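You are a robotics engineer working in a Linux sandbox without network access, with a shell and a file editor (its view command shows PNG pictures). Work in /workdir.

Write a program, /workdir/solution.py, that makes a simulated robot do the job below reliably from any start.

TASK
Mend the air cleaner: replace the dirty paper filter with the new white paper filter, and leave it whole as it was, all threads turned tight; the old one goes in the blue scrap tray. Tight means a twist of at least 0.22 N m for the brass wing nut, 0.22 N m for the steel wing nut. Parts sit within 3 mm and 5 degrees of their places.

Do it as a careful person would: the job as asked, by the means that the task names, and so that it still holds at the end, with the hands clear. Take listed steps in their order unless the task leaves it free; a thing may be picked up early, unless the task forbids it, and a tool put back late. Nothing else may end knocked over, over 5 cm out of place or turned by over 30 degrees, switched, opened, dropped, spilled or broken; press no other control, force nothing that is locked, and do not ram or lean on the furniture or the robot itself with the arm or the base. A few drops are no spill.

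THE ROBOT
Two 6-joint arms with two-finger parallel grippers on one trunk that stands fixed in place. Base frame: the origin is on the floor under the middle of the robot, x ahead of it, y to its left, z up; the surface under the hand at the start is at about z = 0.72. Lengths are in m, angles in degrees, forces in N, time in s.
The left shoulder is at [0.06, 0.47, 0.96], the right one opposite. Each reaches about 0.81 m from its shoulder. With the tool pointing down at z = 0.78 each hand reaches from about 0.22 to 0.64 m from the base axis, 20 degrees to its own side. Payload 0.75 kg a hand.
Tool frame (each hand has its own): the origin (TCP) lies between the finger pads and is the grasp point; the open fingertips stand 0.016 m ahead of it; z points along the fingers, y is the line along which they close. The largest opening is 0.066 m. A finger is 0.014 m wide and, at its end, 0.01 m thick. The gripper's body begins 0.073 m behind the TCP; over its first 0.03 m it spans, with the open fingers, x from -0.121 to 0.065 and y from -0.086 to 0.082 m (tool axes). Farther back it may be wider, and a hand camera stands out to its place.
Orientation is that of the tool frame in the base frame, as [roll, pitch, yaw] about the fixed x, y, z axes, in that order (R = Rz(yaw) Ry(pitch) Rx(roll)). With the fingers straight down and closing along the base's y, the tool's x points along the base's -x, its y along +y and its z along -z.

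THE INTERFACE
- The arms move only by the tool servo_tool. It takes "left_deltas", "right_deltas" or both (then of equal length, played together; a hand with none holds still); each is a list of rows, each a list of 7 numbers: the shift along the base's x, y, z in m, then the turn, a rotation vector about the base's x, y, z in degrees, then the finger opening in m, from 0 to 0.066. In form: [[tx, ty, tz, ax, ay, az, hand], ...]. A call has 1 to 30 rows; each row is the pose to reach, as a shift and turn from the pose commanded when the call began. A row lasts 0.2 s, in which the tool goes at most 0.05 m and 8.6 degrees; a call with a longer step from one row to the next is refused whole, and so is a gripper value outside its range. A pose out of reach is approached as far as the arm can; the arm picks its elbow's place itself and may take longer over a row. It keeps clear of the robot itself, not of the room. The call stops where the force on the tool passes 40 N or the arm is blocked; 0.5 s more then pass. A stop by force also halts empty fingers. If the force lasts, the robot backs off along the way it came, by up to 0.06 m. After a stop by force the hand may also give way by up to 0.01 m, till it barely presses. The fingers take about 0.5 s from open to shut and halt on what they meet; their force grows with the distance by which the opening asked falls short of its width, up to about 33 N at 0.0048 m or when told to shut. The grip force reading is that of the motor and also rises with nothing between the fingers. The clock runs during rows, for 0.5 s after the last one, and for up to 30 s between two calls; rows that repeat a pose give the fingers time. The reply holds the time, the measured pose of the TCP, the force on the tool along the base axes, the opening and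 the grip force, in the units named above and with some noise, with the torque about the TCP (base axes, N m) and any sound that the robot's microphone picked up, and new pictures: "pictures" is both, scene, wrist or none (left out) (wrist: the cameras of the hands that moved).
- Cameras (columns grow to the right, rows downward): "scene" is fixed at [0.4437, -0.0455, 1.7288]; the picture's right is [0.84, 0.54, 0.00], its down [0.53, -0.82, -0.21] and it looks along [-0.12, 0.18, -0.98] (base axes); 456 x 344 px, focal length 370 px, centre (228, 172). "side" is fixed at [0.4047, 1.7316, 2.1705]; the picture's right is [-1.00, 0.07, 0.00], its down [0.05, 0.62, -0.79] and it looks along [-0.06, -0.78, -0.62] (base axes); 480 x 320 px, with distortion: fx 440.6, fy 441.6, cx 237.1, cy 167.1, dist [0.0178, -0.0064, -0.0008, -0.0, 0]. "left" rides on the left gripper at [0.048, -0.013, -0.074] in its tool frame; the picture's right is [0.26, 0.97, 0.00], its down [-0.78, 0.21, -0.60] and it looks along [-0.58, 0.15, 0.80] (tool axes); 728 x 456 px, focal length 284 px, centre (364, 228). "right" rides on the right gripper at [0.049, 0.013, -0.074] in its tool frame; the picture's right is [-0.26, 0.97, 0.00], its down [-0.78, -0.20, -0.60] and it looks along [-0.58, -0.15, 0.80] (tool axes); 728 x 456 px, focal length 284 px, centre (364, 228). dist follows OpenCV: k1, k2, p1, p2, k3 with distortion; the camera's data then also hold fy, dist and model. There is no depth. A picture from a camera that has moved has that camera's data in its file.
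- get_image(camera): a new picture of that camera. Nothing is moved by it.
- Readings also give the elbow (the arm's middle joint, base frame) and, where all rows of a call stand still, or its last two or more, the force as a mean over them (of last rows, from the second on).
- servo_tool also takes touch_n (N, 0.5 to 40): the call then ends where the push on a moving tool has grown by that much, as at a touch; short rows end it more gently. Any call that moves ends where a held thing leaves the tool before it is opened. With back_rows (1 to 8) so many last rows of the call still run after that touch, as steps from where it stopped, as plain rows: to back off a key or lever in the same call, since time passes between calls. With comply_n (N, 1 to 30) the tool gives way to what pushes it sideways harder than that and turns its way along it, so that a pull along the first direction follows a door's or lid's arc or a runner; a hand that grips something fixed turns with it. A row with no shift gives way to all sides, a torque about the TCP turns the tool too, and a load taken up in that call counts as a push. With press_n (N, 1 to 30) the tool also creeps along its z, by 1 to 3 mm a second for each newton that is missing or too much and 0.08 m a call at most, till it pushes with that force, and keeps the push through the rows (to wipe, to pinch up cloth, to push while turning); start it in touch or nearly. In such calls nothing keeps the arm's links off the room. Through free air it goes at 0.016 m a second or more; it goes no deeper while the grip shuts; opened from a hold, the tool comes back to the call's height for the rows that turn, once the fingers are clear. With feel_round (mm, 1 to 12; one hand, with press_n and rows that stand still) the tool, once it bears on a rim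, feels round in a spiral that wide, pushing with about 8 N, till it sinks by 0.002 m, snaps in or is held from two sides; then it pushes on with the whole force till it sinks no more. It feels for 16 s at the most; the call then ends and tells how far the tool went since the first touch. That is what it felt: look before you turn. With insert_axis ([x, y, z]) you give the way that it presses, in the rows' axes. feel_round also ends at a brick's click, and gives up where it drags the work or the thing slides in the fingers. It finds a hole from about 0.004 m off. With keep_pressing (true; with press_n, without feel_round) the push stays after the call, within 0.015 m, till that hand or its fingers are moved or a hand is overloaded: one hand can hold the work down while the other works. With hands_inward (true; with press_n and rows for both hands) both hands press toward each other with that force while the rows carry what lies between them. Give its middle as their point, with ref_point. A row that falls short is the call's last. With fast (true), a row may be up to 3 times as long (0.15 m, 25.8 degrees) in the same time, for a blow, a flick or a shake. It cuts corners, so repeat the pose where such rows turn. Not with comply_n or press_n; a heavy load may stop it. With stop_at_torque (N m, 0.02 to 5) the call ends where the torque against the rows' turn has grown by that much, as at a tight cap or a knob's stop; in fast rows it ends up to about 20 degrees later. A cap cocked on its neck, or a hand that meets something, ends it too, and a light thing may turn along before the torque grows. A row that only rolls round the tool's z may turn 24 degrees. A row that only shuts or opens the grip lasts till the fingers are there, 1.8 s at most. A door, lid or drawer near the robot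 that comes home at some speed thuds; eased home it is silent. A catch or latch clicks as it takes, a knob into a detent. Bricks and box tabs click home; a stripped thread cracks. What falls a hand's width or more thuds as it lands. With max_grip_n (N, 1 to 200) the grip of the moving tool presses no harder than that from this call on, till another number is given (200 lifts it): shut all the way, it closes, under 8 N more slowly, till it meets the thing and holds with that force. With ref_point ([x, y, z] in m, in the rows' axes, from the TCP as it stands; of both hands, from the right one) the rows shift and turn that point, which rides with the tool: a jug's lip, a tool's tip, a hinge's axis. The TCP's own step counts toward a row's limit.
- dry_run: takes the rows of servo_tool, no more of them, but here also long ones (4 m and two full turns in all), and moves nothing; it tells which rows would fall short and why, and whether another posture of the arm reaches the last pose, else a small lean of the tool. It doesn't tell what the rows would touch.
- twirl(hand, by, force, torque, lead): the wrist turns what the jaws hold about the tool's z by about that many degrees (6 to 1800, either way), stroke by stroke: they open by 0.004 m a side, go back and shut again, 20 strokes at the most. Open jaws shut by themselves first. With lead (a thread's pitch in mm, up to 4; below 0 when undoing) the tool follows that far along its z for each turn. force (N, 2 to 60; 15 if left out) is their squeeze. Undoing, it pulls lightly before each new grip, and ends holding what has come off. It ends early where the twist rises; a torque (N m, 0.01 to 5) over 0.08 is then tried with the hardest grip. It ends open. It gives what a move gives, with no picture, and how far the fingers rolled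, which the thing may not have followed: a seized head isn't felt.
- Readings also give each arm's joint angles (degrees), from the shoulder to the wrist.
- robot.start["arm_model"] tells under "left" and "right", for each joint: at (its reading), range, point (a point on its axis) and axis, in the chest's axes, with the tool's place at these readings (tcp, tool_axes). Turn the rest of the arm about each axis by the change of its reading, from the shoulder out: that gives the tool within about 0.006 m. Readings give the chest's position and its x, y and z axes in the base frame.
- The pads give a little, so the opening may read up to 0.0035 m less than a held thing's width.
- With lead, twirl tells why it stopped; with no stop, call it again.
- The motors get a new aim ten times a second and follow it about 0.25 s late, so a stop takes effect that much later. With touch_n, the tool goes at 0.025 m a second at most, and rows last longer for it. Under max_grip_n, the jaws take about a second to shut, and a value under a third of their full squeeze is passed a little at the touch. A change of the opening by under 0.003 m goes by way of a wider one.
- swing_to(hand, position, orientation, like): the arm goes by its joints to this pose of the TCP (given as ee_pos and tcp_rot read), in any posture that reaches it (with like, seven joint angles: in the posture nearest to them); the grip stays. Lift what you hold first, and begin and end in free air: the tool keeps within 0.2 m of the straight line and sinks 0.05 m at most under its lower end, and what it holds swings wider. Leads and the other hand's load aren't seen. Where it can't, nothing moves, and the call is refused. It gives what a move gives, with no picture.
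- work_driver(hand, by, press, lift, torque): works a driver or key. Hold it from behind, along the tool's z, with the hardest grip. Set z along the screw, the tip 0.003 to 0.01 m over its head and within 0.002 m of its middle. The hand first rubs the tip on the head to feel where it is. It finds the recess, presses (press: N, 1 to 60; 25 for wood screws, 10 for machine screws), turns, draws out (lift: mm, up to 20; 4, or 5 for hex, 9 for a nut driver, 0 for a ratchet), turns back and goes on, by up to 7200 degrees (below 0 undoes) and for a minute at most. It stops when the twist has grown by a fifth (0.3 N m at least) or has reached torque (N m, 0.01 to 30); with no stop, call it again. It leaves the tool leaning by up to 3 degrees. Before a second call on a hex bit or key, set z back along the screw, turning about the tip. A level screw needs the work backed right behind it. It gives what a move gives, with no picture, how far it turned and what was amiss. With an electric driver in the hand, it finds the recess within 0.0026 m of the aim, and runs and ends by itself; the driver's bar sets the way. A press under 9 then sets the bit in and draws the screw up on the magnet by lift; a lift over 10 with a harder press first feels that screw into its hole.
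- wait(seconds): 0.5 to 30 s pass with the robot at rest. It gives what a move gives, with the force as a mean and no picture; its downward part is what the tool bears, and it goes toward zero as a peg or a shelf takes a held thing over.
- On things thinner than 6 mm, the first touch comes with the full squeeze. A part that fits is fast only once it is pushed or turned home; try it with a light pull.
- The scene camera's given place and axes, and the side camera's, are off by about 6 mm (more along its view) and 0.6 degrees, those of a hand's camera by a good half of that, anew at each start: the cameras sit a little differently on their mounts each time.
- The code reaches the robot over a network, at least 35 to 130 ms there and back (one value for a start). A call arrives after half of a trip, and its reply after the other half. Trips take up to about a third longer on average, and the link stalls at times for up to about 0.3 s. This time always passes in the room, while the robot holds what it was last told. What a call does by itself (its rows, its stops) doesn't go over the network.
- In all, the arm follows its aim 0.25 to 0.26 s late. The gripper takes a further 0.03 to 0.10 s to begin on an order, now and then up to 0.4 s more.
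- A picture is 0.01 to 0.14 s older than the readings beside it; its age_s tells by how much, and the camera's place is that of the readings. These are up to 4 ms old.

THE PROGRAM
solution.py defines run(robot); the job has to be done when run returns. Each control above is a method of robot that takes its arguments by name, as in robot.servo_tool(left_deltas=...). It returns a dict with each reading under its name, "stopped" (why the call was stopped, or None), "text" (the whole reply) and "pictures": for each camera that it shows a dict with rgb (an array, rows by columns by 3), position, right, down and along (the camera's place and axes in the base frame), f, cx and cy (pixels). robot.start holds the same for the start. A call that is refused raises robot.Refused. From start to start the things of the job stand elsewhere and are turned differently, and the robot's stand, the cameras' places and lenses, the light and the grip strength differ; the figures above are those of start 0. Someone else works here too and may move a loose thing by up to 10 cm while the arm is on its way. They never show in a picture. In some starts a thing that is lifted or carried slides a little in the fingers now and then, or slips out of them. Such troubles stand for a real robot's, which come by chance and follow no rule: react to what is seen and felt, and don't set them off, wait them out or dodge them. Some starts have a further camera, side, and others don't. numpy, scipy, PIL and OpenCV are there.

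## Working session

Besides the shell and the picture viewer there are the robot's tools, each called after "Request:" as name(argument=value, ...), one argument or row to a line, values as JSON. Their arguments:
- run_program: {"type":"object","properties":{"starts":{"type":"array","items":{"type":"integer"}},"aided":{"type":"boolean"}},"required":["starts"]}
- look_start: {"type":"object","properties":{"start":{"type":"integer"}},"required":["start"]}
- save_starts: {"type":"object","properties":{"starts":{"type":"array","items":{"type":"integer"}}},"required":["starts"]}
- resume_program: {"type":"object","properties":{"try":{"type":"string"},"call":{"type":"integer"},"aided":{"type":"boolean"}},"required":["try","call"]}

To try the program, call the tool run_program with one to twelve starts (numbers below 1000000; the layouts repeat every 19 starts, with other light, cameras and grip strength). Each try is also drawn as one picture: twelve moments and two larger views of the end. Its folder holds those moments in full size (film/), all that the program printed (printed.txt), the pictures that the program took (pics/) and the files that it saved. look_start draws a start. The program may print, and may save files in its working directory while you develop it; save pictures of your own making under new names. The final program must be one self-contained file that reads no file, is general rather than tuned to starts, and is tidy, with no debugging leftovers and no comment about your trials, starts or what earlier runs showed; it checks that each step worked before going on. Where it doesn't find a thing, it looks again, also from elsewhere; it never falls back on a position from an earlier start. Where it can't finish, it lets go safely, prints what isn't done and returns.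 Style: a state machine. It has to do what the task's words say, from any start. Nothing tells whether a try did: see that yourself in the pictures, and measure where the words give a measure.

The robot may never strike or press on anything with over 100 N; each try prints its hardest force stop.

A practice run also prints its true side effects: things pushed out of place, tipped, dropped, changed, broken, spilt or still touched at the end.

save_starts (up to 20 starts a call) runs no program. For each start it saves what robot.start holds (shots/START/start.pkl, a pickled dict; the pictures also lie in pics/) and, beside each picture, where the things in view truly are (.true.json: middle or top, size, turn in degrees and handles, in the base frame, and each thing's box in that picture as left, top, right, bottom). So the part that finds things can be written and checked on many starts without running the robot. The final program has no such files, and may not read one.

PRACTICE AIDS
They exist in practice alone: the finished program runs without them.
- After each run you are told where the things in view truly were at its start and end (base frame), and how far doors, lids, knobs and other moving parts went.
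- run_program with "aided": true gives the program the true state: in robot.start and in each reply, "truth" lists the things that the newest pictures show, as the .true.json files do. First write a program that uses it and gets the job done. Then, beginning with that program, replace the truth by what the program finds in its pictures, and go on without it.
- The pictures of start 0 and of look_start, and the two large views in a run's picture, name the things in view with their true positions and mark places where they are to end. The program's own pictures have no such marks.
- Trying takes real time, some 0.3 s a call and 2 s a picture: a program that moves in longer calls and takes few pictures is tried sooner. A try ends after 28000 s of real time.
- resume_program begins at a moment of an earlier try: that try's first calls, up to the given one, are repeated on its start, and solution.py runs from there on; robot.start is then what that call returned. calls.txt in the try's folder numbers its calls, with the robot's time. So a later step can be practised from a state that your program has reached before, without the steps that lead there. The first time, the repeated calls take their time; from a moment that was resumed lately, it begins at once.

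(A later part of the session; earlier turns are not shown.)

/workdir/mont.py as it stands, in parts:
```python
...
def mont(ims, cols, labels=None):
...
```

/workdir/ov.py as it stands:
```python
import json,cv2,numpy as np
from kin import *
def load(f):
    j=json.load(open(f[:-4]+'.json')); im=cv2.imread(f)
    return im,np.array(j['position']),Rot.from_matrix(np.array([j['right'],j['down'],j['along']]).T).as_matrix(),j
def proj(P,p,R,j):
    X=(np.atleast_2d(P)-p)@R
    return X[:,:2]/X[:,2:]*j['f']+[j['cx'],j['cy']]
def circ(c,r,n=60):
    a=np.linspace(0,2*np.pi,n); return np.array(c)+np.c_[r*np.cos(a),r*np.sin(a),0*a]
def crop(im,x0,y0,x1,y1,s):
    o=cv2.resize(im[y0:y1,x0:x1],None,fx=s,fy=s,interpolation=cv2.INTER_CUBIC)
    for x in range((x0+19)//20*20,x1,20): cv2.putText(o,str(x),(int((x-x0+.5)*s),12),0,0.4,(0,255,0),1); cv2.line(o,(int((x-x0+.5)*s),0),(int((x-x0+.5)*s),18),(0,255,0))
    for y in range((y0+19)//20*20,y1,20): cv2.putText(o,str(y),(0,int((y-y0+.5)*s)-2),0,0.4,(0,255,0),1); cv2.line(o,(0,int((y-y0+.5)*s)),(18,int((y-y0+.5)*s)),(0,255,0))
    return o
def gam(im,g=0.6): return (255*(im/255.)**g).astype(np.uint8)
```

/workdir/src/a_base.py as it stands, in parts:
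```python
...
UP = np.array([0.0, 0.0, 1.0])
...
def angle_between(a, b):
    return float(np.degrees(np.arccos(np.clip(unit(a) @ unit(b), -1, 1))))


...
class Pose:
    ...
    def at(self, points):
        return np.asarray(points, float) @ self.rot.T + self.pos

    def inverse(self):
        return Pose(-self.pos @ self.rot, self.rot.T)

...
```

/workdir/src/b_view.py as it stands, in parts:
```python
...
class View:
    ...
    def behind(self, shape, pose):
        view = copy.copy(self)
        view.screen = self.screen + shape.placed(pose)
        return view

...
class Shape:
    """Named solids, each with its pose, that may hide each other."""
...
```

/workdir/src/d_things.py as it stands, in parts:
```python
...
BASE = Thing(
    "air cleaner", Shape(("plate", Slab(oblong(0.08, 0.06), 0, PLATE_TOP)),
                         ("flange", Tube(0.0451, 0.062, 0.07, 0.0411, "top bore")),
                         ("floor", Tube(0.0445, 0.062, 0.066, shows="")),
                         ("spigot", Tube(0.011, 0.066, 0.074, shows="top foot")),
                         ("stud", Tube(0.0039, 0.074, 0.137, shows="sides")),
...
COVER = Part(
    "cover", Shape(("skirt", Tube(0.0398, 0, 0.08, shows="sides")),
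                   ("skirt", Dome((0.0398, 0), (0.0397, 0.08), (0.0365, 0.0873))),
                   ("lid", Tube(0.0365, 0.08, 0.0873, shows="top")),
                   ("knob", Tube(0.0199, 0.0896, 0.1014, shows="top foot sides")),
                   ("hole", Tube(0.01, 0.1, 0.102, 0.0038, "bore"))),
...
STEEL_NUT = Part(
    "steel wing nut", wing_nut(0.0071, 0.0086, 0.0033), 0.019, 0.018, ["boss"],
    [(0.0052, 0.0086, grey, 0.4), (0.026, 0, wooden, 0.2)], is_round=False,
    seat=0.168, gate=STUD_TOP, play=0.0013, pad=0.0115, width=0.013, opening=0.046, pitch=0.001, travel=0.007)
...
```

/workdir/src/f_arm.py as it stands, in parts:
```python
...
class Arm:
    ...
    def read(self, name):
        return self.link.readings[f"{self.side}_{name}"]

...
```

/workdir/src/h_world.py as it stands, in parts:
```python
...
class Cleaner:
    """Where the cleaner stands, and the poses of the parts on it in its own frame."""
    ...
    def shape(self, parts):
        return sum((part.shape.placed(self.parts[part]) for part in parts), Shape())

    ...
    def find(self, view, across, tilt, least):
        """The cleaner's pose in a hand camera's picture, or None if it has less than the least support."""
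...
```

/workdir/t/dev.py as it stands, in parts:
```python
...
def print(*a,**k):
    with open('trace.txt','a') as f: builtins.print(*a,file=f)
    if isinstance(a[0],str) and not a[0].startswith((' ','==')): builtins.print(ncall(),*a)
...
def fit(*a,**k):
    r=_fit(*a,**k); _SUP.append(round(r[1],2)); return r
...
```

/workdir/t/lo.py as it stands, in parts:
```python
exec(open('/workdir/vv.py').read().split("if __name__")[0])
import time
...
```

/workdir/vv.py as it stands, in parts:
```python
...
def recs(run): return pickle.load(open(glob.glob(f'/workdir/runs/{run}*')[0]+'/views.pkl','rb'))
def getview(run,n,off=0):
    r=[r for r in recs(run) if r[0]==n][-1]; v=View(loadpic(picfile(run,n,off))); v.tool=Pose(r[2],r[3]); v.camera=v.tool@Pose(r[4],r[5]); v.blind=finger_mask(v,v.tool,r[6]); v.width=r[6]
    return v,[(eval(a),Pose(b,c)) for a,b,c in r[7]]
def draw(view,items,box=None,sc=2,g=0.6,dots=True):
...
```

```bash
cd /workdir; cat devh.py t/dev.py t/obl.py vv.py off.py tr.sh tq.sh; ls runs | tail -30; df -h . | tail -1
```

```text
# ======== development harness
import pickle, time, os
np.set_printoptions(precision=4,suppress=True,linewidth=200,legacy='1.25')
LOG=[]; CALL0=[0]
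_call=Link.call
def _logged(self,name,**k):
    try: o=_call(self,name,**k)
    except Trouble:
        LOG.append((name,k,None)); raise
    LOG.append((name,k,{a:b for a,b in o.items() if a!='pictures'})); return o
Link.call=_logged
def ncall(): return CALL0[0]+len(LOG)
def extra(o): return ' | '.join(l for l in o['text'].split('\n') if not l.startswith(('left_','right_','time_s','chest','left joints','right joints')))
def show(a,tag=''):
    print(ncall(),tag,a.read('ee_pos'),a.read('tcp_rot'),'F',a.read('contact_force'),'M',a.read('moment'),'w',a.read('width'),a.read('gripper_force'),'j7',a.read('joint angles')[6],extra(a.link.readings))
def perr(P,G): return np.round((P.pos-G.pos)*1000,1),np.round(np.degrees(turn_vector(P.rot@G.rot.T)),1)
def savelog(): pickle.dump(LOG,open('log.pkl','wb'))
Link.__getstate__=lambda s:{'readings':{k:v for k,v in s.readings.items() if k!='pictures'}}
_G=globals()
def _named(o):
    for n,v in _G.items():
        if v is o and not n.startswith('_'): return n
class _P(pickle.Pickler):
    def persistent_id(s,o):
        if isinstance(o,Enum): return 'State.'+o.name
        if isinstance(o,Thing) or (callable(o) and getattr(o,'__module__','')==_G['__name__'] and hasattr(o,'__name__')): return _named(o)
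class _U(pickle.Unpickler):
    def persistent_load(s,n): return eval(n,_G)
def ckpt(name,obj):
    with open(f'ck_{name}.pkl','wb') as f: _P(f).dump((ncall(),obj))
def restore(robot,run,name):
    import glob
    n,obj=_U(open(glob.glob(f'/workdir/runs/{run}*/ck_{name}.pkl')[0],'rb')).load(); CALL0[0]=n
    L=obj['L'] if isinstance(obj,dict) else obj.link
    L.robot=robot; return obj
def truth(L,name):
    for t in L.readings.get('truth',[]):
        if name in t['name']: return t
def ptruth(L,*names):
    for n in names:
        t=truth(L,n)
        if t: print('     truth',t['name'],t.get('centre'),'yaw',t.get('yaw'),'tilt',t.get('tilt'),t.get('size'),t.get('foot_top_z'))
# ---- tracing
_T0=time.time(); _JOB=[None]
import builtins
def print(*a,**k):
    with open('trace.txt','a') as f: builtins.print(*a,file=f)
    if isinstance(a[0],str) and not a[0].startswith((' ','==')): builtins.print(ncall(),*a)
def _mm(v): return np.round(np.asarray(v)*1000,1)
TN={'steel wing nut':'steel','brass wing nut':'brass','cover':'cover','foam sleeve':'foam','dirty filter':'dirty','new filter':'white'}
def tline(L,names=None):
    b=truth(L,'cleaner base'); out=[]
    for k,n in TN.items():
        t=truth(L,n)
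        if t and (names is None or k in names):
            c=np.array(t['centre']); rel=b is not None and np.linalg.norm(c[:2]-b['centre'][:2])<0.03
            out.append(f"{n}{'@' if rel else ' '}{np.round((c[:2]-(b['centre'][:2] if rel else 0))*1000).astype(int)} z{round((t['foot_top_z'][0]-0.72)*1000)} t{t.get('tilt')}"+(f" y{t.get('yaw')}" if 'nut' in k else ''))
    if b and 'truth' in L.readings: out.append(f"base {b['centre'][:2]} y{b['yaw']}")
    return ' | '.join(out)
def _wrap(cls,name,after):
    f=getattr(cls,name)
    def g(self,*a,**k):
        n=ncall(); t=time.process_time()
        try: r=f(self,*a,**k)
        except Trouble:
            after(self,'TROUBLE',n,a,k); raise
        after(self,r,n,a,k); return r
    setattr(cls,name,g)
_fit=fit; _SUP=[]
def fit(*a,**k):
    r=_fit(*a,**k); _SUP.append(round(r[1],2)); return r
def _sups():
    s=list(_SUP); _SUP.clear(); return ' '.join(map(str,s if len(s)<12 else s[:4]+['..',len(s),'..']+s[-5:]))
_look=Hand.look; _VIEWS=[]
def _look2(self):
    v=_look(self); self._n=ncall(); return v
Hand.look=_look2
def _seth(self,view):
    n=len(_SUP); _sh0(self,view); best=max(_SUP[n:]); _SUP[n:]=[f'H{best}/{len(_SUP)-n}']
_sh0=Hand.see_hold; Hand.see_hold=_seth
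def _sep(self,*a):
    n=len(_SUP); r=_sp0(self,*a); best=max(_SUP[n:]); _SUP[n:]=[f'{a[2].name[0]}{best}'+('' if r else '!')]; return r
_sp0=Cleaner.see_part; Cleaner.see_part=_sep
def _rec(h,items): 
    _VIEWS.append((h._n,h.side,h.pose.pos,h.pose.rot,h.mount.pos,h.mount.rot,h.read('width'),items)); pickle.dump(_VIEWS,open('views.pkl','wb'))
def _it(t,P): return (_named(t),P.pos,P.rot)
def _insp(c,r,n,a,k):
    h=a[0]
    print(f" {ncall()} inspect {'ok' if isinstance(r,View) else r} site {_mm(c.pose.pos)} y{c.pose.yaw:.1f} sag {np.degrees(h.sag).round(1)}",' '.join(f"{p.name[:5]}{_mm(c.parts[p].pos)}" for p in c.showing),
      (f"HELD {_mm((c.pose.inverse()@h.held).pos)} tilt {_mm(c.pose.rot.T@h.held.axis*0.0573)[:2]} hold {_mm(h.hold.pos)}" if h.part else ''),_sups())
    if 'truth' in h.link.readings: print('        T',tline(h.link))
    _rec(h,[_it(BASE,c.pose)]+[_it(p,c.place_of(p)) for p in c.showing]+([_it(h.part,h.held)] if h.part else []))
_wrap(Cleaner,'inspect',_insp)
def _sob(j,r,n,a,k):
    print(f" {ncall()} bench {r if r=='TROUBLE' else (_mm(r.pos),round(r.yaw))}",'' if r=='TROUBLE' or not r.tilted else r.axis.round(2),_sups(),'T',tline(j.link,[j.part.name])); _rec(j.hand,[] if r=='TROUBLE' else [_it(j.part,r)])
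_wrap(Job,'see_on_bench',_sob)
def _sh(h,r,n,a,k):
    if r=='TROUBLE' or not a[0].screen.pieces:
        print(f" {ncall()} hold {r or ''} {_mm(h.hold.pos)} ax {np.degrees(h.hold.axis[:2]).round(1)} w {h.read('width')}",_sups(),'T',tline(h.link,[h.part.name])); _rec(h,[_it(h.part,h.held)])
_wrap(Hand,'see_hold',_sh)
_wrap(Arm,'trim',lambda s,r,n,a,k: print(f" {ncall()} trim {ncall()-n} rounds left {_mm(s.steps_to(a[0],a[1])[1])}"))
_wrap(Arm,'slide',lambda s,r,n,a,k: print(f" {ncall()} slide {r} off {_mm(s.pose.pos-a[0].pos)} F {s.read('contact_force')}"+(f" h {_JOB[0].height*1000:.1f}" if s.part else '')))
_wrap(Arm,'dip',lambda s,r,n,a,k: print(f" {ncall()} dip F {s.read('contact_force')} h {_JOB[0].height*1000:.1f} at {_mm((_JOB[0].cleaner.pose.inverse()@s.pose).at(a[0]))}"))
_wrap(Arm,'grip',lambda s,r,n,a,k: print(f" {ncall()} grip {a} w {s.read('width')} f {s.read('gripper_force')}"))
_wrap(Job,'turn_to',lambda j,r,n,a,k: print(f" {ncall()} turn {r} roll {j.hand.angles[5]:.1f} tw {j.hand.twist:.2f} w {j.hand.read('width')} at {_mm(j.hand.pose.pos-j.cleaner.pose.pos)} F {j.hand.read('contact_force')}"))
def _cr(j,r,n,a,k): print(f" {ncall()} creep {r} idle {a[0]:.2f}",[(round(-o[j.hand.side+'_joint angles'][6]*j.hand.outward,1),o[j.hand.side+'_moment'][2]) for _,_,o in LOG[n-CALL0[0]:] if o])
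_wrap(Job,'creep',_cr)
_wrap(Cleaner,'bears',lambda s,r,n,a,k: print(f' {ncall()} bears {a[1].name} {r}',_sups()))
_wrap(Job,'search',lambda s,r,n,a,k: print(f' {ncall()} search {a[0].name}',r if r=='TROUBLE' else (_mm(r.pos),r.axis.round(2),round(r.yaw)),_sups(),'T',tline(s.link,[a[0].name])))
_lf=loose_fits
def loose_fits(v,part,point,reach):
    h=next(h for h in _JOB[0].hands if not h.resting); _SUP.clear(); R=[]
    for r in _lf(v,part,point,reach):
        R.append(r)
        if r[1]>0.86: break
    r,s=best_of(R); print(f' {ncall()} loose {h.side} at {_mm(point)}',r and (_mm(r.pos),r.axis.round(2)),_sups()); _rec(h,[_it(part,r)] if r else []); return R
def _sc(c,r,n,a,k):
    m=len(_SUP); P=c.parts[a[2]]; print(f' {ncall()} crooked {a[2].name} {r} {_mm(P.pos)} ax {P.axis.round(2)}',_sups())
_wrap(Cleaner,'see_crooked',_sc)
_step=Job.step
def _step2(self):
    _JOB[0]=self; tag=f"{ncall()}_{self.state.name}"
    print(f"== {ncall()} {self.state.name} {self.part.name if self.part else ''} sim {self.link.readings['time_s']:.0f} real {time.time()-_T0:.0f}",flush=True)
    if self.first_scene: self.first_scene._slopes={}
    if self.state not in (State.LEAVE,): ckpt(tag,self)
    was=self.state; _step(self)
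    if was is State.CHOOSE and self.plan: p=self.plan; print('   plan',p.hand.side,'lean',p.lean,'take',round(wrap(p.take.heading)),p.take.spot,'slanting'*p.take.slanting,'leave',round(wrap(p.leave.heading)),p.leave.spot)
    savelog()
Job.step=_step2
_ft=find_tray
def find_tray(*a):
    r=_ft(*a); print(f' {ncall()} tray',_mm(a[1].pos),r and _mm(r.pos)); return r
def resume(robot,run,name,stop=None):
    job=restore(robot,run,name)
    while job.state is not State.END and not (stop and stop(job)): job.step()
def views(job):
    h=job.hands[0]; _JOB[0]=job; c=job.cleaner.pose.pos; az=h.chain.azimuth(c)
    for tw,back,z,lean in ((0,0.10,0.15,0),(0,0.12,0.2,0),(0,0.09,0.22,0),(60,0.1,0.15,0),(-40,0.08,0.21,-15)):
        job.use(h); h.go(h.chain.eased(grasp_pose(c+about_z(az+tw)@[-back,0,z],az+tw,lean))); job.cleaner.inspect(h)
    savelog()
def run(robot):
    if robot.start['time_s']<1:
        job=Job(robot); job.step()
    else:
        job=restore(robot,'036','197_CHECK'); ckpt('197_X',job)
    views(job)
# vv.py run calls(comma) cols box scale : overlay of recorded fits
exec(open('/workdir/off.py').read())
import json
from mont import mont
from ov import gam
def picfile(run,n,off=0):
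    d=glob.glob(f'/workdir/runs/{run}*')[0]; L=pickle.load(open(d+'/log.pkl','rb'))
    off=min(int(f.split('ck_')[1].split('_')[0]) for f in glob.glob(d+'/ck_*'))
    k=sum(1 for e in L[:n-off] if e[0]=='get_image')
    fs=[f for f in sorted(glob.glob(d+'/pics/*.png')) if not os.path.basename(f).startswith('000')]
    return fs[k-1]
def loadpic(f):
    j=json.load(open(f[:-4]+'.json')); j['rgb']=cv2.imread(f)[:,:,::-1].copy(); return j
def recs(run): return pickle.load(open(glob.glob(f'/workdir/runs/{run}*')[0]+'/views.pkl','rb'))
def getview(run,n,off=0):
    r=[r for r in recs(run) if r[0]==n][-1]; v=View(loadpic(picfile(run,n,off))); v.tool=Pose(r[2],r[3]); v.camera=v.tool@Pose(r[4],r[5]); v.blind=finger_mask(v,v.tool,r[6]); v.width=r[6]
    return v,[(eval(a),Pose(b,c)) for a,b,c in r[7]]
def draw(view,items,box=None,sc=2,g=0.6,dots=True):
    im=gam(view.rgb[:,:,::-1],g).copy()
    x0,y0,x1,y1=box or (0,0,im.shape[1],im.shape[0])
    im=cv2.resize(im[y0:y1,x0:x1],None,fx=sc,fy=sc,interpolation=cv2.INTER_CUBIC)
    for i,((t,pose),col) in enumerate(zip(items,[(0,0,255),(0,255,0),(255,0,255),(255,255,0),(0,128,255)]*3)):
        v=view
        for k,(t2,p2) in enumerate(items):
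            if k!=i: v=v.behind(t2.shape,p2)
        P,_=trace(v,t.shape,pose); U=view.project(P)
        for u in U[view.clear(U)]:
            if dots: cv2.circle(im,(int((u[0]-x0+.5)*sc*16-8),int((u[1]-y0+.5)*sc*16-8)),16,col,-1,cv2.LINE_AA,4)
    return im
if __name__=='__main__':
    run=sys.argv[1]; ns=list(map(int,sys.argv[2].split(','))); cols=int(sys.argv[3])
    box=list(map(int,sys.argv[4].split(','))) if len(sys.argv)>4 and sys.argv[4]!='-' else None; sc=float(sys.argv[5]) if len(sys.argv)>5 else 1
    off=int(sys.argv[6]) if len(sys.argv)>6 else 0
    cv2.imwrite('/workdir/tmp/a.png',mont([draw(*getview(run,n,off),box,sc) for n in ns],cols,[str(n) for n in ns]))
# offline environment: src + harness
import glob,sys
exec(''.join(open(f).read() for f in sorted(glob.glob('/workdir/src/*.py'))))
exec(open('/workdir/devh.py').read())
class FakeRobot:
    Refused=RuntimeError
    def __init__(s,i): s.start=pickle.load(open(f'/workdir/shots/{i%19}/start.pkl','rb'))
def load(run,name):
    import re
    i=int(re.search(r'start(\d+)',run).group(1))
    n,obj=_U(open(glob.glob(f'/workdir/runs/{run}/ck_{name}.pkl')[0],'rb')).load(); obj.link.robot=FakeRobot(i); return obj
def bench_pic(job,sc=2,marks=()):
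    b=job.bench; im=np.zeros((*b.bare.shape,3),np.uint8)
    im[b.heights>0.03]=(200,100,0); im[b.heights>0.05]=(90,90,90); im[b.heights>0.2]=(0,0,200); im[b.bare]=(120,200,230); im[b.bare&(b.heights>0)]=(80,150,170)
    im=cv2.resize(im,None,fx=sc,fy=sc,interpolation=cv2.INTER_NEAREST)
    def px(p): return (int((p[1]-b.YS[0])/b.CELL*sc+sc/2),int((p[0]-b.XS[0])/b.CELL*sc+sc/2))
    cv2.circle(im,px(job.cleaner.pose.pos),int(0.045/b.CELL*sc),(255,255,255),1)
    cv2.polylines(im,[np.array([px(p) for p in job.tray.at(np.c_[oblong(.064,.054),np.zeros(4)])])],True,(0,255,0),1)
    for p,P in b.standing.items(): cv2.circle(im,px(P.pos),int(p.radius/b.CELL*sc),(0,128,255),1)
    for p,r,c in marks: cv2.circle(im,px(p),max(1,int(r/b.CELL*sc)),c,-1 if r<0.004 else 1)
    return im[::-1,::-1].copy()
#!/bin/bash
# tr.sh run from to [width]
cd /workdir; awk -v a=${2:-0} -v b=${3:-99999} '{n=($1=="==")?$2:$1; if (n ~ /^[0-9]+$/) cur=n+0; if (cur>=a && cur<=b) print}' runs/$1*/trace.txt | sed 's/  */ /g; s/\[ /[/g; s/ \]/]/g' | cut -c1-${4:-230}
#!/bin/bash
# compact trace: truth lines reduced to the parts on the stud
cd /workdir; ./tr.sh $1 $2 $3 400 | grep -v ' turn False' | python3 -c "
import sys,re
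for l in sys.stdin:
    l=l.rstrip()
    if l.startswith(' T '):
        k=[x.strip() for x in l[3:].split('|') if '@' in x]
        if k and '$4'!='n': print('    T',' | '.join(k))
    else: print(re.sub(r'site \[.*?\] y\S+ sag \[.*?\] ','',l).replace('array','')[:200])"
029_start1
029_start14
030_start25
030_start28
030_start32
030_start33
030_start34
030_start36
031_start38
031_start39
031_start40
031_start42
031_start43
031_start44
031_start47
031_start53
032_start38
032_start39
032_start40
032_start42
032_start43
032_start44
032_start53
033_start42
034_start42
035_start42
036_start42
037_start42
038_start42
038_start53
/dev/vda        252G  3.2G   78G   4% /
```

```bash
cd /workdir; ./tr.sh 036 150 210 260; ./tr.sh 037 0 300 260; ./tr.sh 038_start42 10 300 260;  python3 vv.py 037 200,202,204,206,209 3 - 0.9
```

```text
 153 inspect ok site [353.1 51.4 714.] y-88.8 sag [1.5 -2.8 0.] dirty[-0.2 -0.2 65.6] brass[-0.2 -0.1 126.3] foam [0.7 3.5 66.4] HELD [16.8 -101.3 210.3] tilt [-1.7 0.7] hold [-59.4 -4.8 91.] H0.82/24 0.96 0.97 0.97 d0.95! b0.67! f0.91
 T steel [442 79] z0 t0 y139.0 | brass@[0 0] z126 t0 y-90.0 | cover [251 31] z206 t1 | foam@[2 -2] z70 t0 | dirty@[0 0] z66 t0 | white [350 269] z0 t0 | base [0.355, 0.049] y-90.0
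 155 inspect None site [353.1 51.4 714.] y-88.8 sag [1.5 -2.8 0.] dirty[-0.2 -0.2 65.6] brass[-0.2 -0.1 126.3] foam [0.7 3.5 66.4] HELD [-2.4 -2.8 201.4] tilt [0.6 0.6] hold [-59.5 -4.8 91.] H0.85/1 0.0 0.0 0.0 0.0 0.0 0.0 0.0 0.0 0.0
 T steel [442 79] z0 t0 y139.0 | brass@[0 0] z126 t0 y-90.0 | cover@[-6 2] z194 t2 | foam@[2 -2] z70 t0 | dirty@[0 0] z66 t0 | white [350 269] z0 t0 | base [0.355, 0.049] y-90.0
 162 slide True off [-0.1 0.2 0.6] F [1.2, -1.7, 3.6] h 155.6
 163 inspect None site [353.1 51.4 714.] y-88.8 sag [1.5 -2.8 0.] dirty[-0.2 -0.2 65.6] brass[-0.2 -0.1 126.3] foam [0.7 3.5 66.4] HELD [0.1 -0.4 155.5] tilt [-0.2 0.1] hold [-59.7 -4.9 91.] H0.81/24 0.0 0.0 0.0 0.0 0.0 0.0 0.0 0.0 0.0
 T steel [442 79] z0 t0 y139.0 | brass@[0 0] z126 t0 y-90.0 | cover@[-4 0] z149 t2 | foam@[2 -2] z70 t0 | dirty@[0 0] z66 t0 | white [350 269] z0 t0 | base [0.355, 0.049] y-90.0
 168 slide True off [0.7 -0.3 0.8] F [2.1, -1.2, 4.1] h 125.8
 169 inspect None site [353.1 51.4 714.] y-88.8 sag [1.5 -2.8 0.] dirty[-0.2 -0.2 65.6] brass[-0.2 -0.1 126.3] foam [0.7 3.5 66.4] HELD [0.6 0.4 125.8] tilt [-0.1 0.2] hold [-59.8 -4.8 90.9] H0.82/24 0.0 0.0 0.0 0.0 0.0 0.0 0.0 0.0 0.0
 T steel [442 79] z0 t0 y139.0 | brass@[0 0] z126 t0 y-90.0 | cover@[-4 0] z119 t2 | foam@[2 -2] z70 t0 | dirty@[0 0] z66 t0 | white [350 269] z0 t0 | base [0.355, 0.049] y-90.0
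 172 slide True off [0.2 0.2 0.7] F [1.7, -2.1, 4.6] h 104.7
 173 inspect None site [353.1 51.4 714.] y-88.8 sag [1.5 -2.8 0.] dirty[-0.2 -0.2 65.6] brass[-0.2 -0.1 126.3] foam [0.7 3.5 66.4] HELD [-0. -0.3 104.7] tilt [-0. 0.3] hold [-59.9 -4.7 90.8] H0.79/24 0.0 0.0 0.0 0.0 0.0 0.0 0.0 0.0 0.0
 T steel [442 79] z0 t0 y139.0 | brass@[0 0] z126 t0 y-90.0 | cover@[-4 0] z98 t2 | foam@[2 -2] z70 t0 | dirty@[0 0] z66 t0 | white [350 269] z0 t0 | base [0.355, 0.049] y-90.0
 175 inspect None site [353.1 51.4 714.] y-88.8 sag [1.5 -2.8 0.] dirty[-0.2 -0.2 65.6] brass[-0.2 -0.1 126.3] foam [0.7 3.5 66.4] HELD [-0.7 -0.2 100.8] tilt [0. 0.3] hold [-60. -4.6 90.8] H0.8/24 0.0 0.0 0.0 0.0 0.0 0.0 0.0 0.0 0.0
 T steel [442 79] z0 t0 y139.0 | brass@[0 0] z126 t0 y-90.0 | cover@[-4 1] z94 t2 | foam@[1 -1] z70 t0 | dirty@[0 0] z66 t0 | white [350 269] z0 t0 | base [0.355, 0.049] y-90.0
 180 trim 5 rounds left [4.3 0.4 0.4]
 181 dip F [-1.6, 7.0, 8.2] h 97.4 at [-0.2 3.9 182.4]
 183 inspect None site [353.1 51.4 714.] y-88.8 sag [1.5 -2.8 0.] dirty[-0.2 -0.2 65.6] brass[-0.2 -0.1 126.3] foam [0.7 3.5 66.4] HELD [0.5 0.5 102.1] tilt [-0.1 0.] hold [-59.9 -4.6 90.8] H0.81/24 0.0 0.0 0.0 0.0 0.0 0.0 0.0 0.0 0.0
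 T steel [442 79] z0 t0 y139.0 | brass@[0 0] z126 t0 y-90.0 | cover@[-4 0] z95 t2 | foam@[1 -1] z70 t0 | dirty@[0 0] z66 t0 | white [350 269] z0 t0 | base [0.355, 0.049] y-90.0
 183 trim 0 rounds left [6.3 0.2 0.1]
 184 dip F [-2.4, 4.8, 15.6] h 100.8 at [1.2 -0.4 185.8]
 186 inspect None site [353.1 51.4 714.] y-88.8 sag [1.5 -2.8 0.] dirty[-0.2 -0.2 65.6] brass[-0.2 -0.1 126.3] foam [0.7 3.5 66.4] HELD [-1.9 -0.7 101.8] tilt [0.9 0.2] hold [-61.4 -4.3 89.7] H0.81/24 0.0 0.0 0.0 0.0 0.0 0.0 0.0 0.0 0.0
 T steel [442 79] z0 t0 y139.0 | brass@[0 0] z126 t0 y-90.0 | cover@[-5 1] z94 t3 | foam@[1 -1] z70 t0 | dirty@[0 0] z66 t0 | white [350 269] z0 t0 | base [0.355, 0.049] y-90.0
 188 trim 2 rounds left [8.3 0.2 0.1]
 189 dip F [-0.7, 3.1, 3.4] h 89.3 at [-1.8 4.4 174.3]
 191 slide True off [4.4 2. 1.8] F [2.8, 0.2, 4.2] h 77.9
 194 slide False off [5.5 0.6 14.9] F [3.9, 1.2, 11.0] h 74.0
 196 grip (0.066,) w 0.066 f 0.1
== 197 CHECK cover sim 453 real 473
 198 inspect ok site [358.6 51.1 722.5] y-87.9 sag [2.4 -3.3 0.] cover[-0.2 0.1 65.9] 0.74 0.64 0.62 0.63 0.63 c0.79
 T steel [442 79] z0 t0 y139.0 | brass@[0 0] z126 t0 y-90.0 | cover@[0 2] z67 t3 | foam@[0 0] z70 t0 | dirty@[0 0] z66 t0 | white [350 269] z0 t0 | base [0.355, 0.049] y-90.0
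 198 crooked cover False [-0.2 0.1 65.9] ax [0. 0. 1.] c0.8! 0.7 0.68 0.7 0.65 0.69 0.65 0.73 0.44
 198 bears cover True c0.8
 200 inspect None site [353.1 51.4 714.] y-88.8 sag [1.5 -2.8 0.] dirty[-0.2 -0.2 65.6] brass[-0.2 -0.1 126.3] foam [0.7 3.5 66.4] 0.32 0.5 0.37 0.26 0.27 0.33 0.31 0.33 0.31
 T steel [442 79] z0 t0 y139.0 | brass@[0 0] z126 t0 y-90.0 | cover@[1 0] z67 t2 | foam@[1 -1] z70 t0 | dirty@[0 0] z66 t0 | white [350 269] z0 t0 | base [0.355, 0.049] y-90.0
 202 inspect None site [353.1 51.4 714.] y-88.8 sag [1.5 -2.8 0.] dirty[-0.2 -0.2 65.6] brass[-0.2 -0.1 126.3] foam [0.7 3.5 66.4] 0.54 0.52 0.4 0.46 0.35 0.46 0.36 0.47 0.36
 T steel [442 79] z0 t0 y139.0 | brass@[0 0] z126 t0 y-90.0 | cover@[1 0] z67 t2 | foam@[1 -1] z70 t0 | dirty@[0 0] z66 t0 | white [350 269] z0 t0 | base [0.355, 0.049] y-90.0
 204 inspect None site [353.1 51.4 714.] y-88.8 sag [1.5 -2.8 0.] dirty[-0.2 -0.2 65.6] brass[-0.2 -0.1 126.3] foam [0.7 3.5 66.4] 0.47 0.48 0.49 0.42 0.34 0.3 0.36 0.4 0.38
 T steel [442 79] z0 t0 y139.0 | brass@[0 0] z126 t0 y-90.0 | cover@[1 0] z67 t2 | foam@[1 -1] z70 t0 | dirty@[0 0] z66 t0 | white [350 269] z0 t0 | base [0.355, 0.049] y-90.0
 206 inspect None site [353.1 51.4 714.] y-88.8 sag [1.5 -2.8 0.] dirty[-0.2 -0.2 65.6] brass[-0.2 -0.1 126.3] foam [0.7 3.5 66.4] 0.52 0.43 0.4 0.2 0.32 0.24 0.34 0.33 0.28
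 T steel [442 79] z0 t0 y139.0 | brass@[0 0] z126 t0 y-90.0 | cover@[1 0] z67 t2 | foam@[1 -1] z70 t0 | dirty@[0 0] z66 t0 | white [350 269] z0 t0 | base [0.355, 0.049] y-90.0
 209 inspect None site [353.1 51.4 714.] y-88.8 sag [1.5 -2.8 0.] dirty[-0.2 -0.2 65.6] brass[-0.2 -0.1 126.3] foam [0.7 3.5 66.4] 0.39 0.46 0.49 0.48 0.35 0.43 0.27 0.39 0.27
 T steel [442 79] z0 t0 y139.0 | brass@[0 0] z126 t0 y-90.0 | cover@[1 0] z67 t2 | foam@[1 -1] z70 t0 | dirty@[0 0] z66 t0 | white [350 269] z0 t0 | base [0.355, 0.049] y-90.0
 10 inspect ok site [362. 56.8 719.1] y-87.4 sag [1.9 -1.5 0.] cover[0.1 -0.2 66.] steel[-0.6 -0.6 169.4] 1.0 0.72 0.86 0.87 0.87 c0.88 s0.91
 T steel@[0 0] z168 t0 y-90.0 | cover@[0 0] z66 t0 | white [350 269] z0 t0 | base [0.355, 0.05] y-90.0
 14 loose left at [347.4 275.9 720.] (array([351.9, 272.4, 717.3]), array([0.01, -0.01, 1.])) 0.94
 14 search new filter (array([351.9, 272.4, 717.3]), array([0.01, -0.01, 1.]), 0) T white [350 269] z0 t0 | base [0.355, 0.05] y-90.0
 16 inspect ok site [361.8 58.1 718.8] y-86.6 sag [1.6 -1.3 0.] cover[0.3 0.1 65.7] steel[-0.5 -0.6 168.6] 0.9 0.91 0.91 c0.95 s0.85
 T steel@[0 0] z168 t0 y-90.0 | cover@[0 0] z66 t0 | white [350 269] z0 t0 | base [0.355, 0.05] y-90.0
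 18 inspect ok site [361.7 58.4 717.9] y-86.8 sag [1.7 -1.2 0.] cover[0.3 0. 66.1] steel[0. -0.3 169.] 0.92 0.91 0.91 c0.91 s0.9
 T steel@[0 0] z168 t0 y-90.0 | cover@[0 0] z66 t0 | white [350 269] z0 t0 | base [0.355, 0.05] y-90.0
 20 inspect ok site [360.5 57.4 719.1] y-87.0 sag [1.7 -1.5 0.] cover[0. -0.1 65.9] steel[0.2 0.1 168.] 0.89 0.89 0.89 c0.92 s0.92
 T steel@[0 0] z168 t0 y-90.0 | cover@[0 0] z66 t0 | white [350 269] z0 t0 | base [0.355, 0.05] y-90.0
 22 inspect ok site [357.8 61.6 717.9] y-87.1 sag [0.8 -1.7 0.] cover[0. -0.1 65.9] steel[-0. -0.6 168.7] 0.87 0.89 0.89 c0.94 s0.82
 T steel@[0 0] z168 t0 y-90.0 | cover@[0 0] z66 t0 | white [350 269] z0 t0 | base [0.355, 0.05] y-90.0
 25 inspect ok site [360.1 53.3 719.3] y-87.4 sag [2.8 -1.4 0.] cover[0.1 0. 65.7] steel[-0.6 0. 168.7] 0.84 0.96 0.96 c0.9 s0.8
 T steel@[0 0] z168 t0 y-90.0 | cover@[0 0] z66 t0 | white [350 269] z0 t0 | base [0.355, 0.05] y-90.0
```

View /workdir/tmp/a.png

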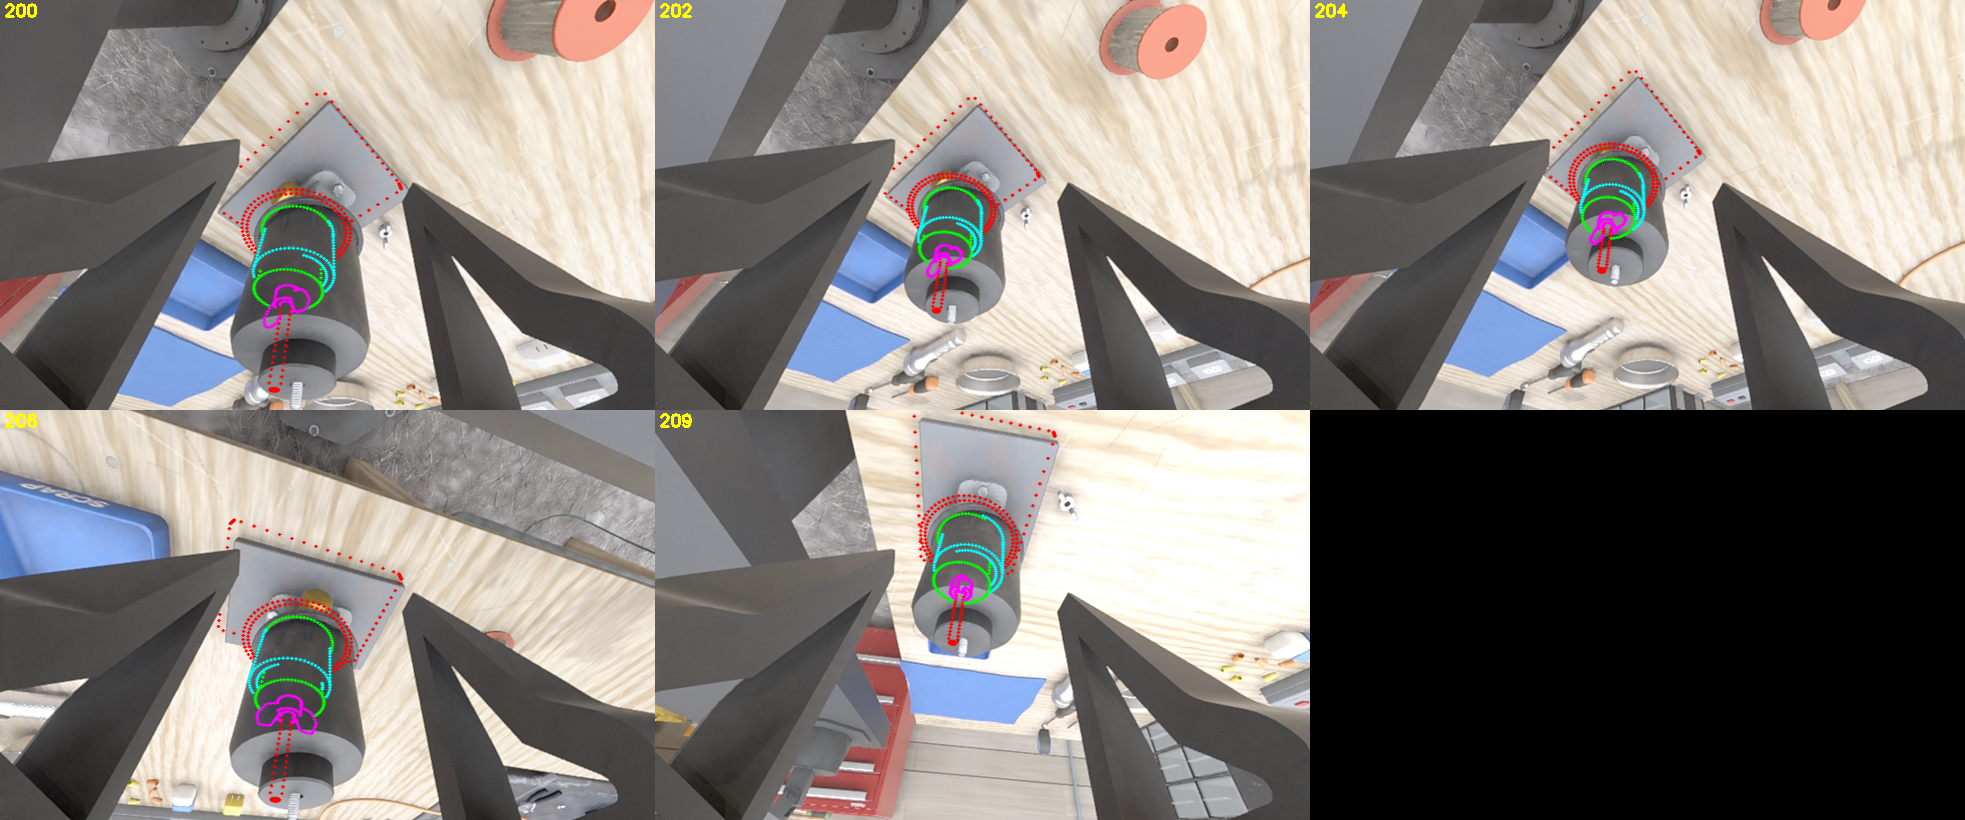

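```bash
cd /workdir; cat > t/cock.py <<'EOF'
exec(open('/workdir/vv.py').read().split("if __name__")[0])
out=[]
for run,calls,nut in (('036',[198],0),('037',[200,202,204,206,209],0),('038_start42',[10,16,18,20,22,25],1),('038_start53',[10,16,18,20,22,25],1)):
    have=[r[0] for r in recs(run)]
    for n in calls:
        if n not in have: print(run,n,'missing',have); continue
        v,items=getview(run,n)
        c=Cleaner(); c.pose=items[0][1]
        if not nut: del c.parts[STEEL_NUT]
        else: c.parts[STEEL_NUT]=items[0][1].inverse()@items[2][1]
        base=c.find(v,0.015,1.5,0.5)
        if base is None: print(run,n,'none'); continue
        cov=base@c.parts[COVER]
        extra_=c.shape([STEEL_NUT]) if nut else Shape()
        for it in range(2):
            b2,sb=fit(v.behind(COVER.shape,cov).behind(extra_,base),BASE.shape,base,UP*0.1,0.003,(1.5,1.5,2),(3,2,2))
            cov,sc=fit(v.behind(BASE.shape+extra_,b2),COVER.shape,cov,UP*0.1,0.003,(2.5,2.5,0.01),(3,2,2))
            base=b2
        r=base.inverse()@cov
        print(run,n,'base',round(sb,2),'cover',round(sc,2),'top',np.round(r.at(UP*0.1)*1000-[0,0,166],1),'foot',np.round(r.pos*1000-[0,0,66],1),'tilt',round(angle_between(r.axis,UP),1))
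        if run in('036','037'): out.append(draw(v,[(BASE,base),(COVER,cov)],(150,60,520,456),1.7))
cv2.imwrite('tmp/a.png',mont(out,3,['']*len(out)))
EOF
python3 t/cock.py
```

```text
036 198 base 0.69 cover 0.79 top [ 0.1  0.3 -0.8] foot [-2.2  0.1 -0.8] tilt 1.3
037 200 base 0.91 cover 0.85 top [-1.5 -1.   3.6] foot [0.8 0.8 3.6] tilt 1.7
037 202 base 0.9 cover 0.88 top [-1.8 -1.5  3.3] foot [-0.4 -0.1  3.4] tilt 1.1
037 204 base 0.9 cover 0.87 top [-2.3 -2.   4.3] foot [-1.  -0.3  4.3] tilt 1.2
037 206 base 0.87 cover 0.95 top [-1.   0.5  2.6] foot [1.3 0.6 2.6] tilt 1.3
037 209 base 0.91 cover 0.9 top [-0.1 -0.9  2.8] foot [-0.2  1.4  2.8] tilt 1.3
038_start42 10 base 0.88 cover 0.89 top [-0.4 -0.4  0.3] foot [ 0.2 -0.3  0.3] tilt 0.3
038_start42 16 base 0.92 cover 0.96 top [ 0.4  0.2 -0.4] foot [ 0.2  0.1 -0.4] tilt 0.1
038_start42 18 base 0.92 cover 0.91 top [-0.5  0.   0.8] foot [-0.2 -0.1  0.8] tilt 0.2
038_start42 20 base 0.91 cover 0.91 top [-0.8 -0.4  0.3] foot [-0.1 -0.2  0.3] tilt 0.4
038_start42 22 base 0.9 cover 0.96 top [-0.3  1.4 -0.8] foot [-0.   0.2 -0.8] tilt 0.7
038_start42 25 base 0.94 cover 0.91 top [ 1.  -0.1 -0.8] foot [ 0.2  0.  -0.8] tilt 0.5
038_start53 10 base 0.93 cover 0.86 top [-0.2 -0.4  0.2] foot [-0.1 -0.3  0.2] tilt 0.1
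038_start53 16 base 0.92 cover 0.96 top [ 0.1  0.5 -0.6] foot [ 0.5  0.2 -0.6] tilt 0.3
038_start53 18 base 0.93 cover 0.91 top [-0.4 -0.2 -0.1] foot [-0.  -0.3 -0.1] tilt 0.2
038_start53 20 base 0.9 cover 0.9 top [-0.4 -0.3 -0. ] foot [ 0.1 -0.4 -0. ] tilt 0.3
038_start53 22 base 0.91 cover 0.96 top [-0.4  1.5 -0.9] foot [-0.2  0.1 -0.9] tilt 0.8
038_start53 25 base 0.89 cover 0.93 top [ 1.2  0.3 -1.4] foot [ 0.2  0.2 -1.4] tilt 0.5
```

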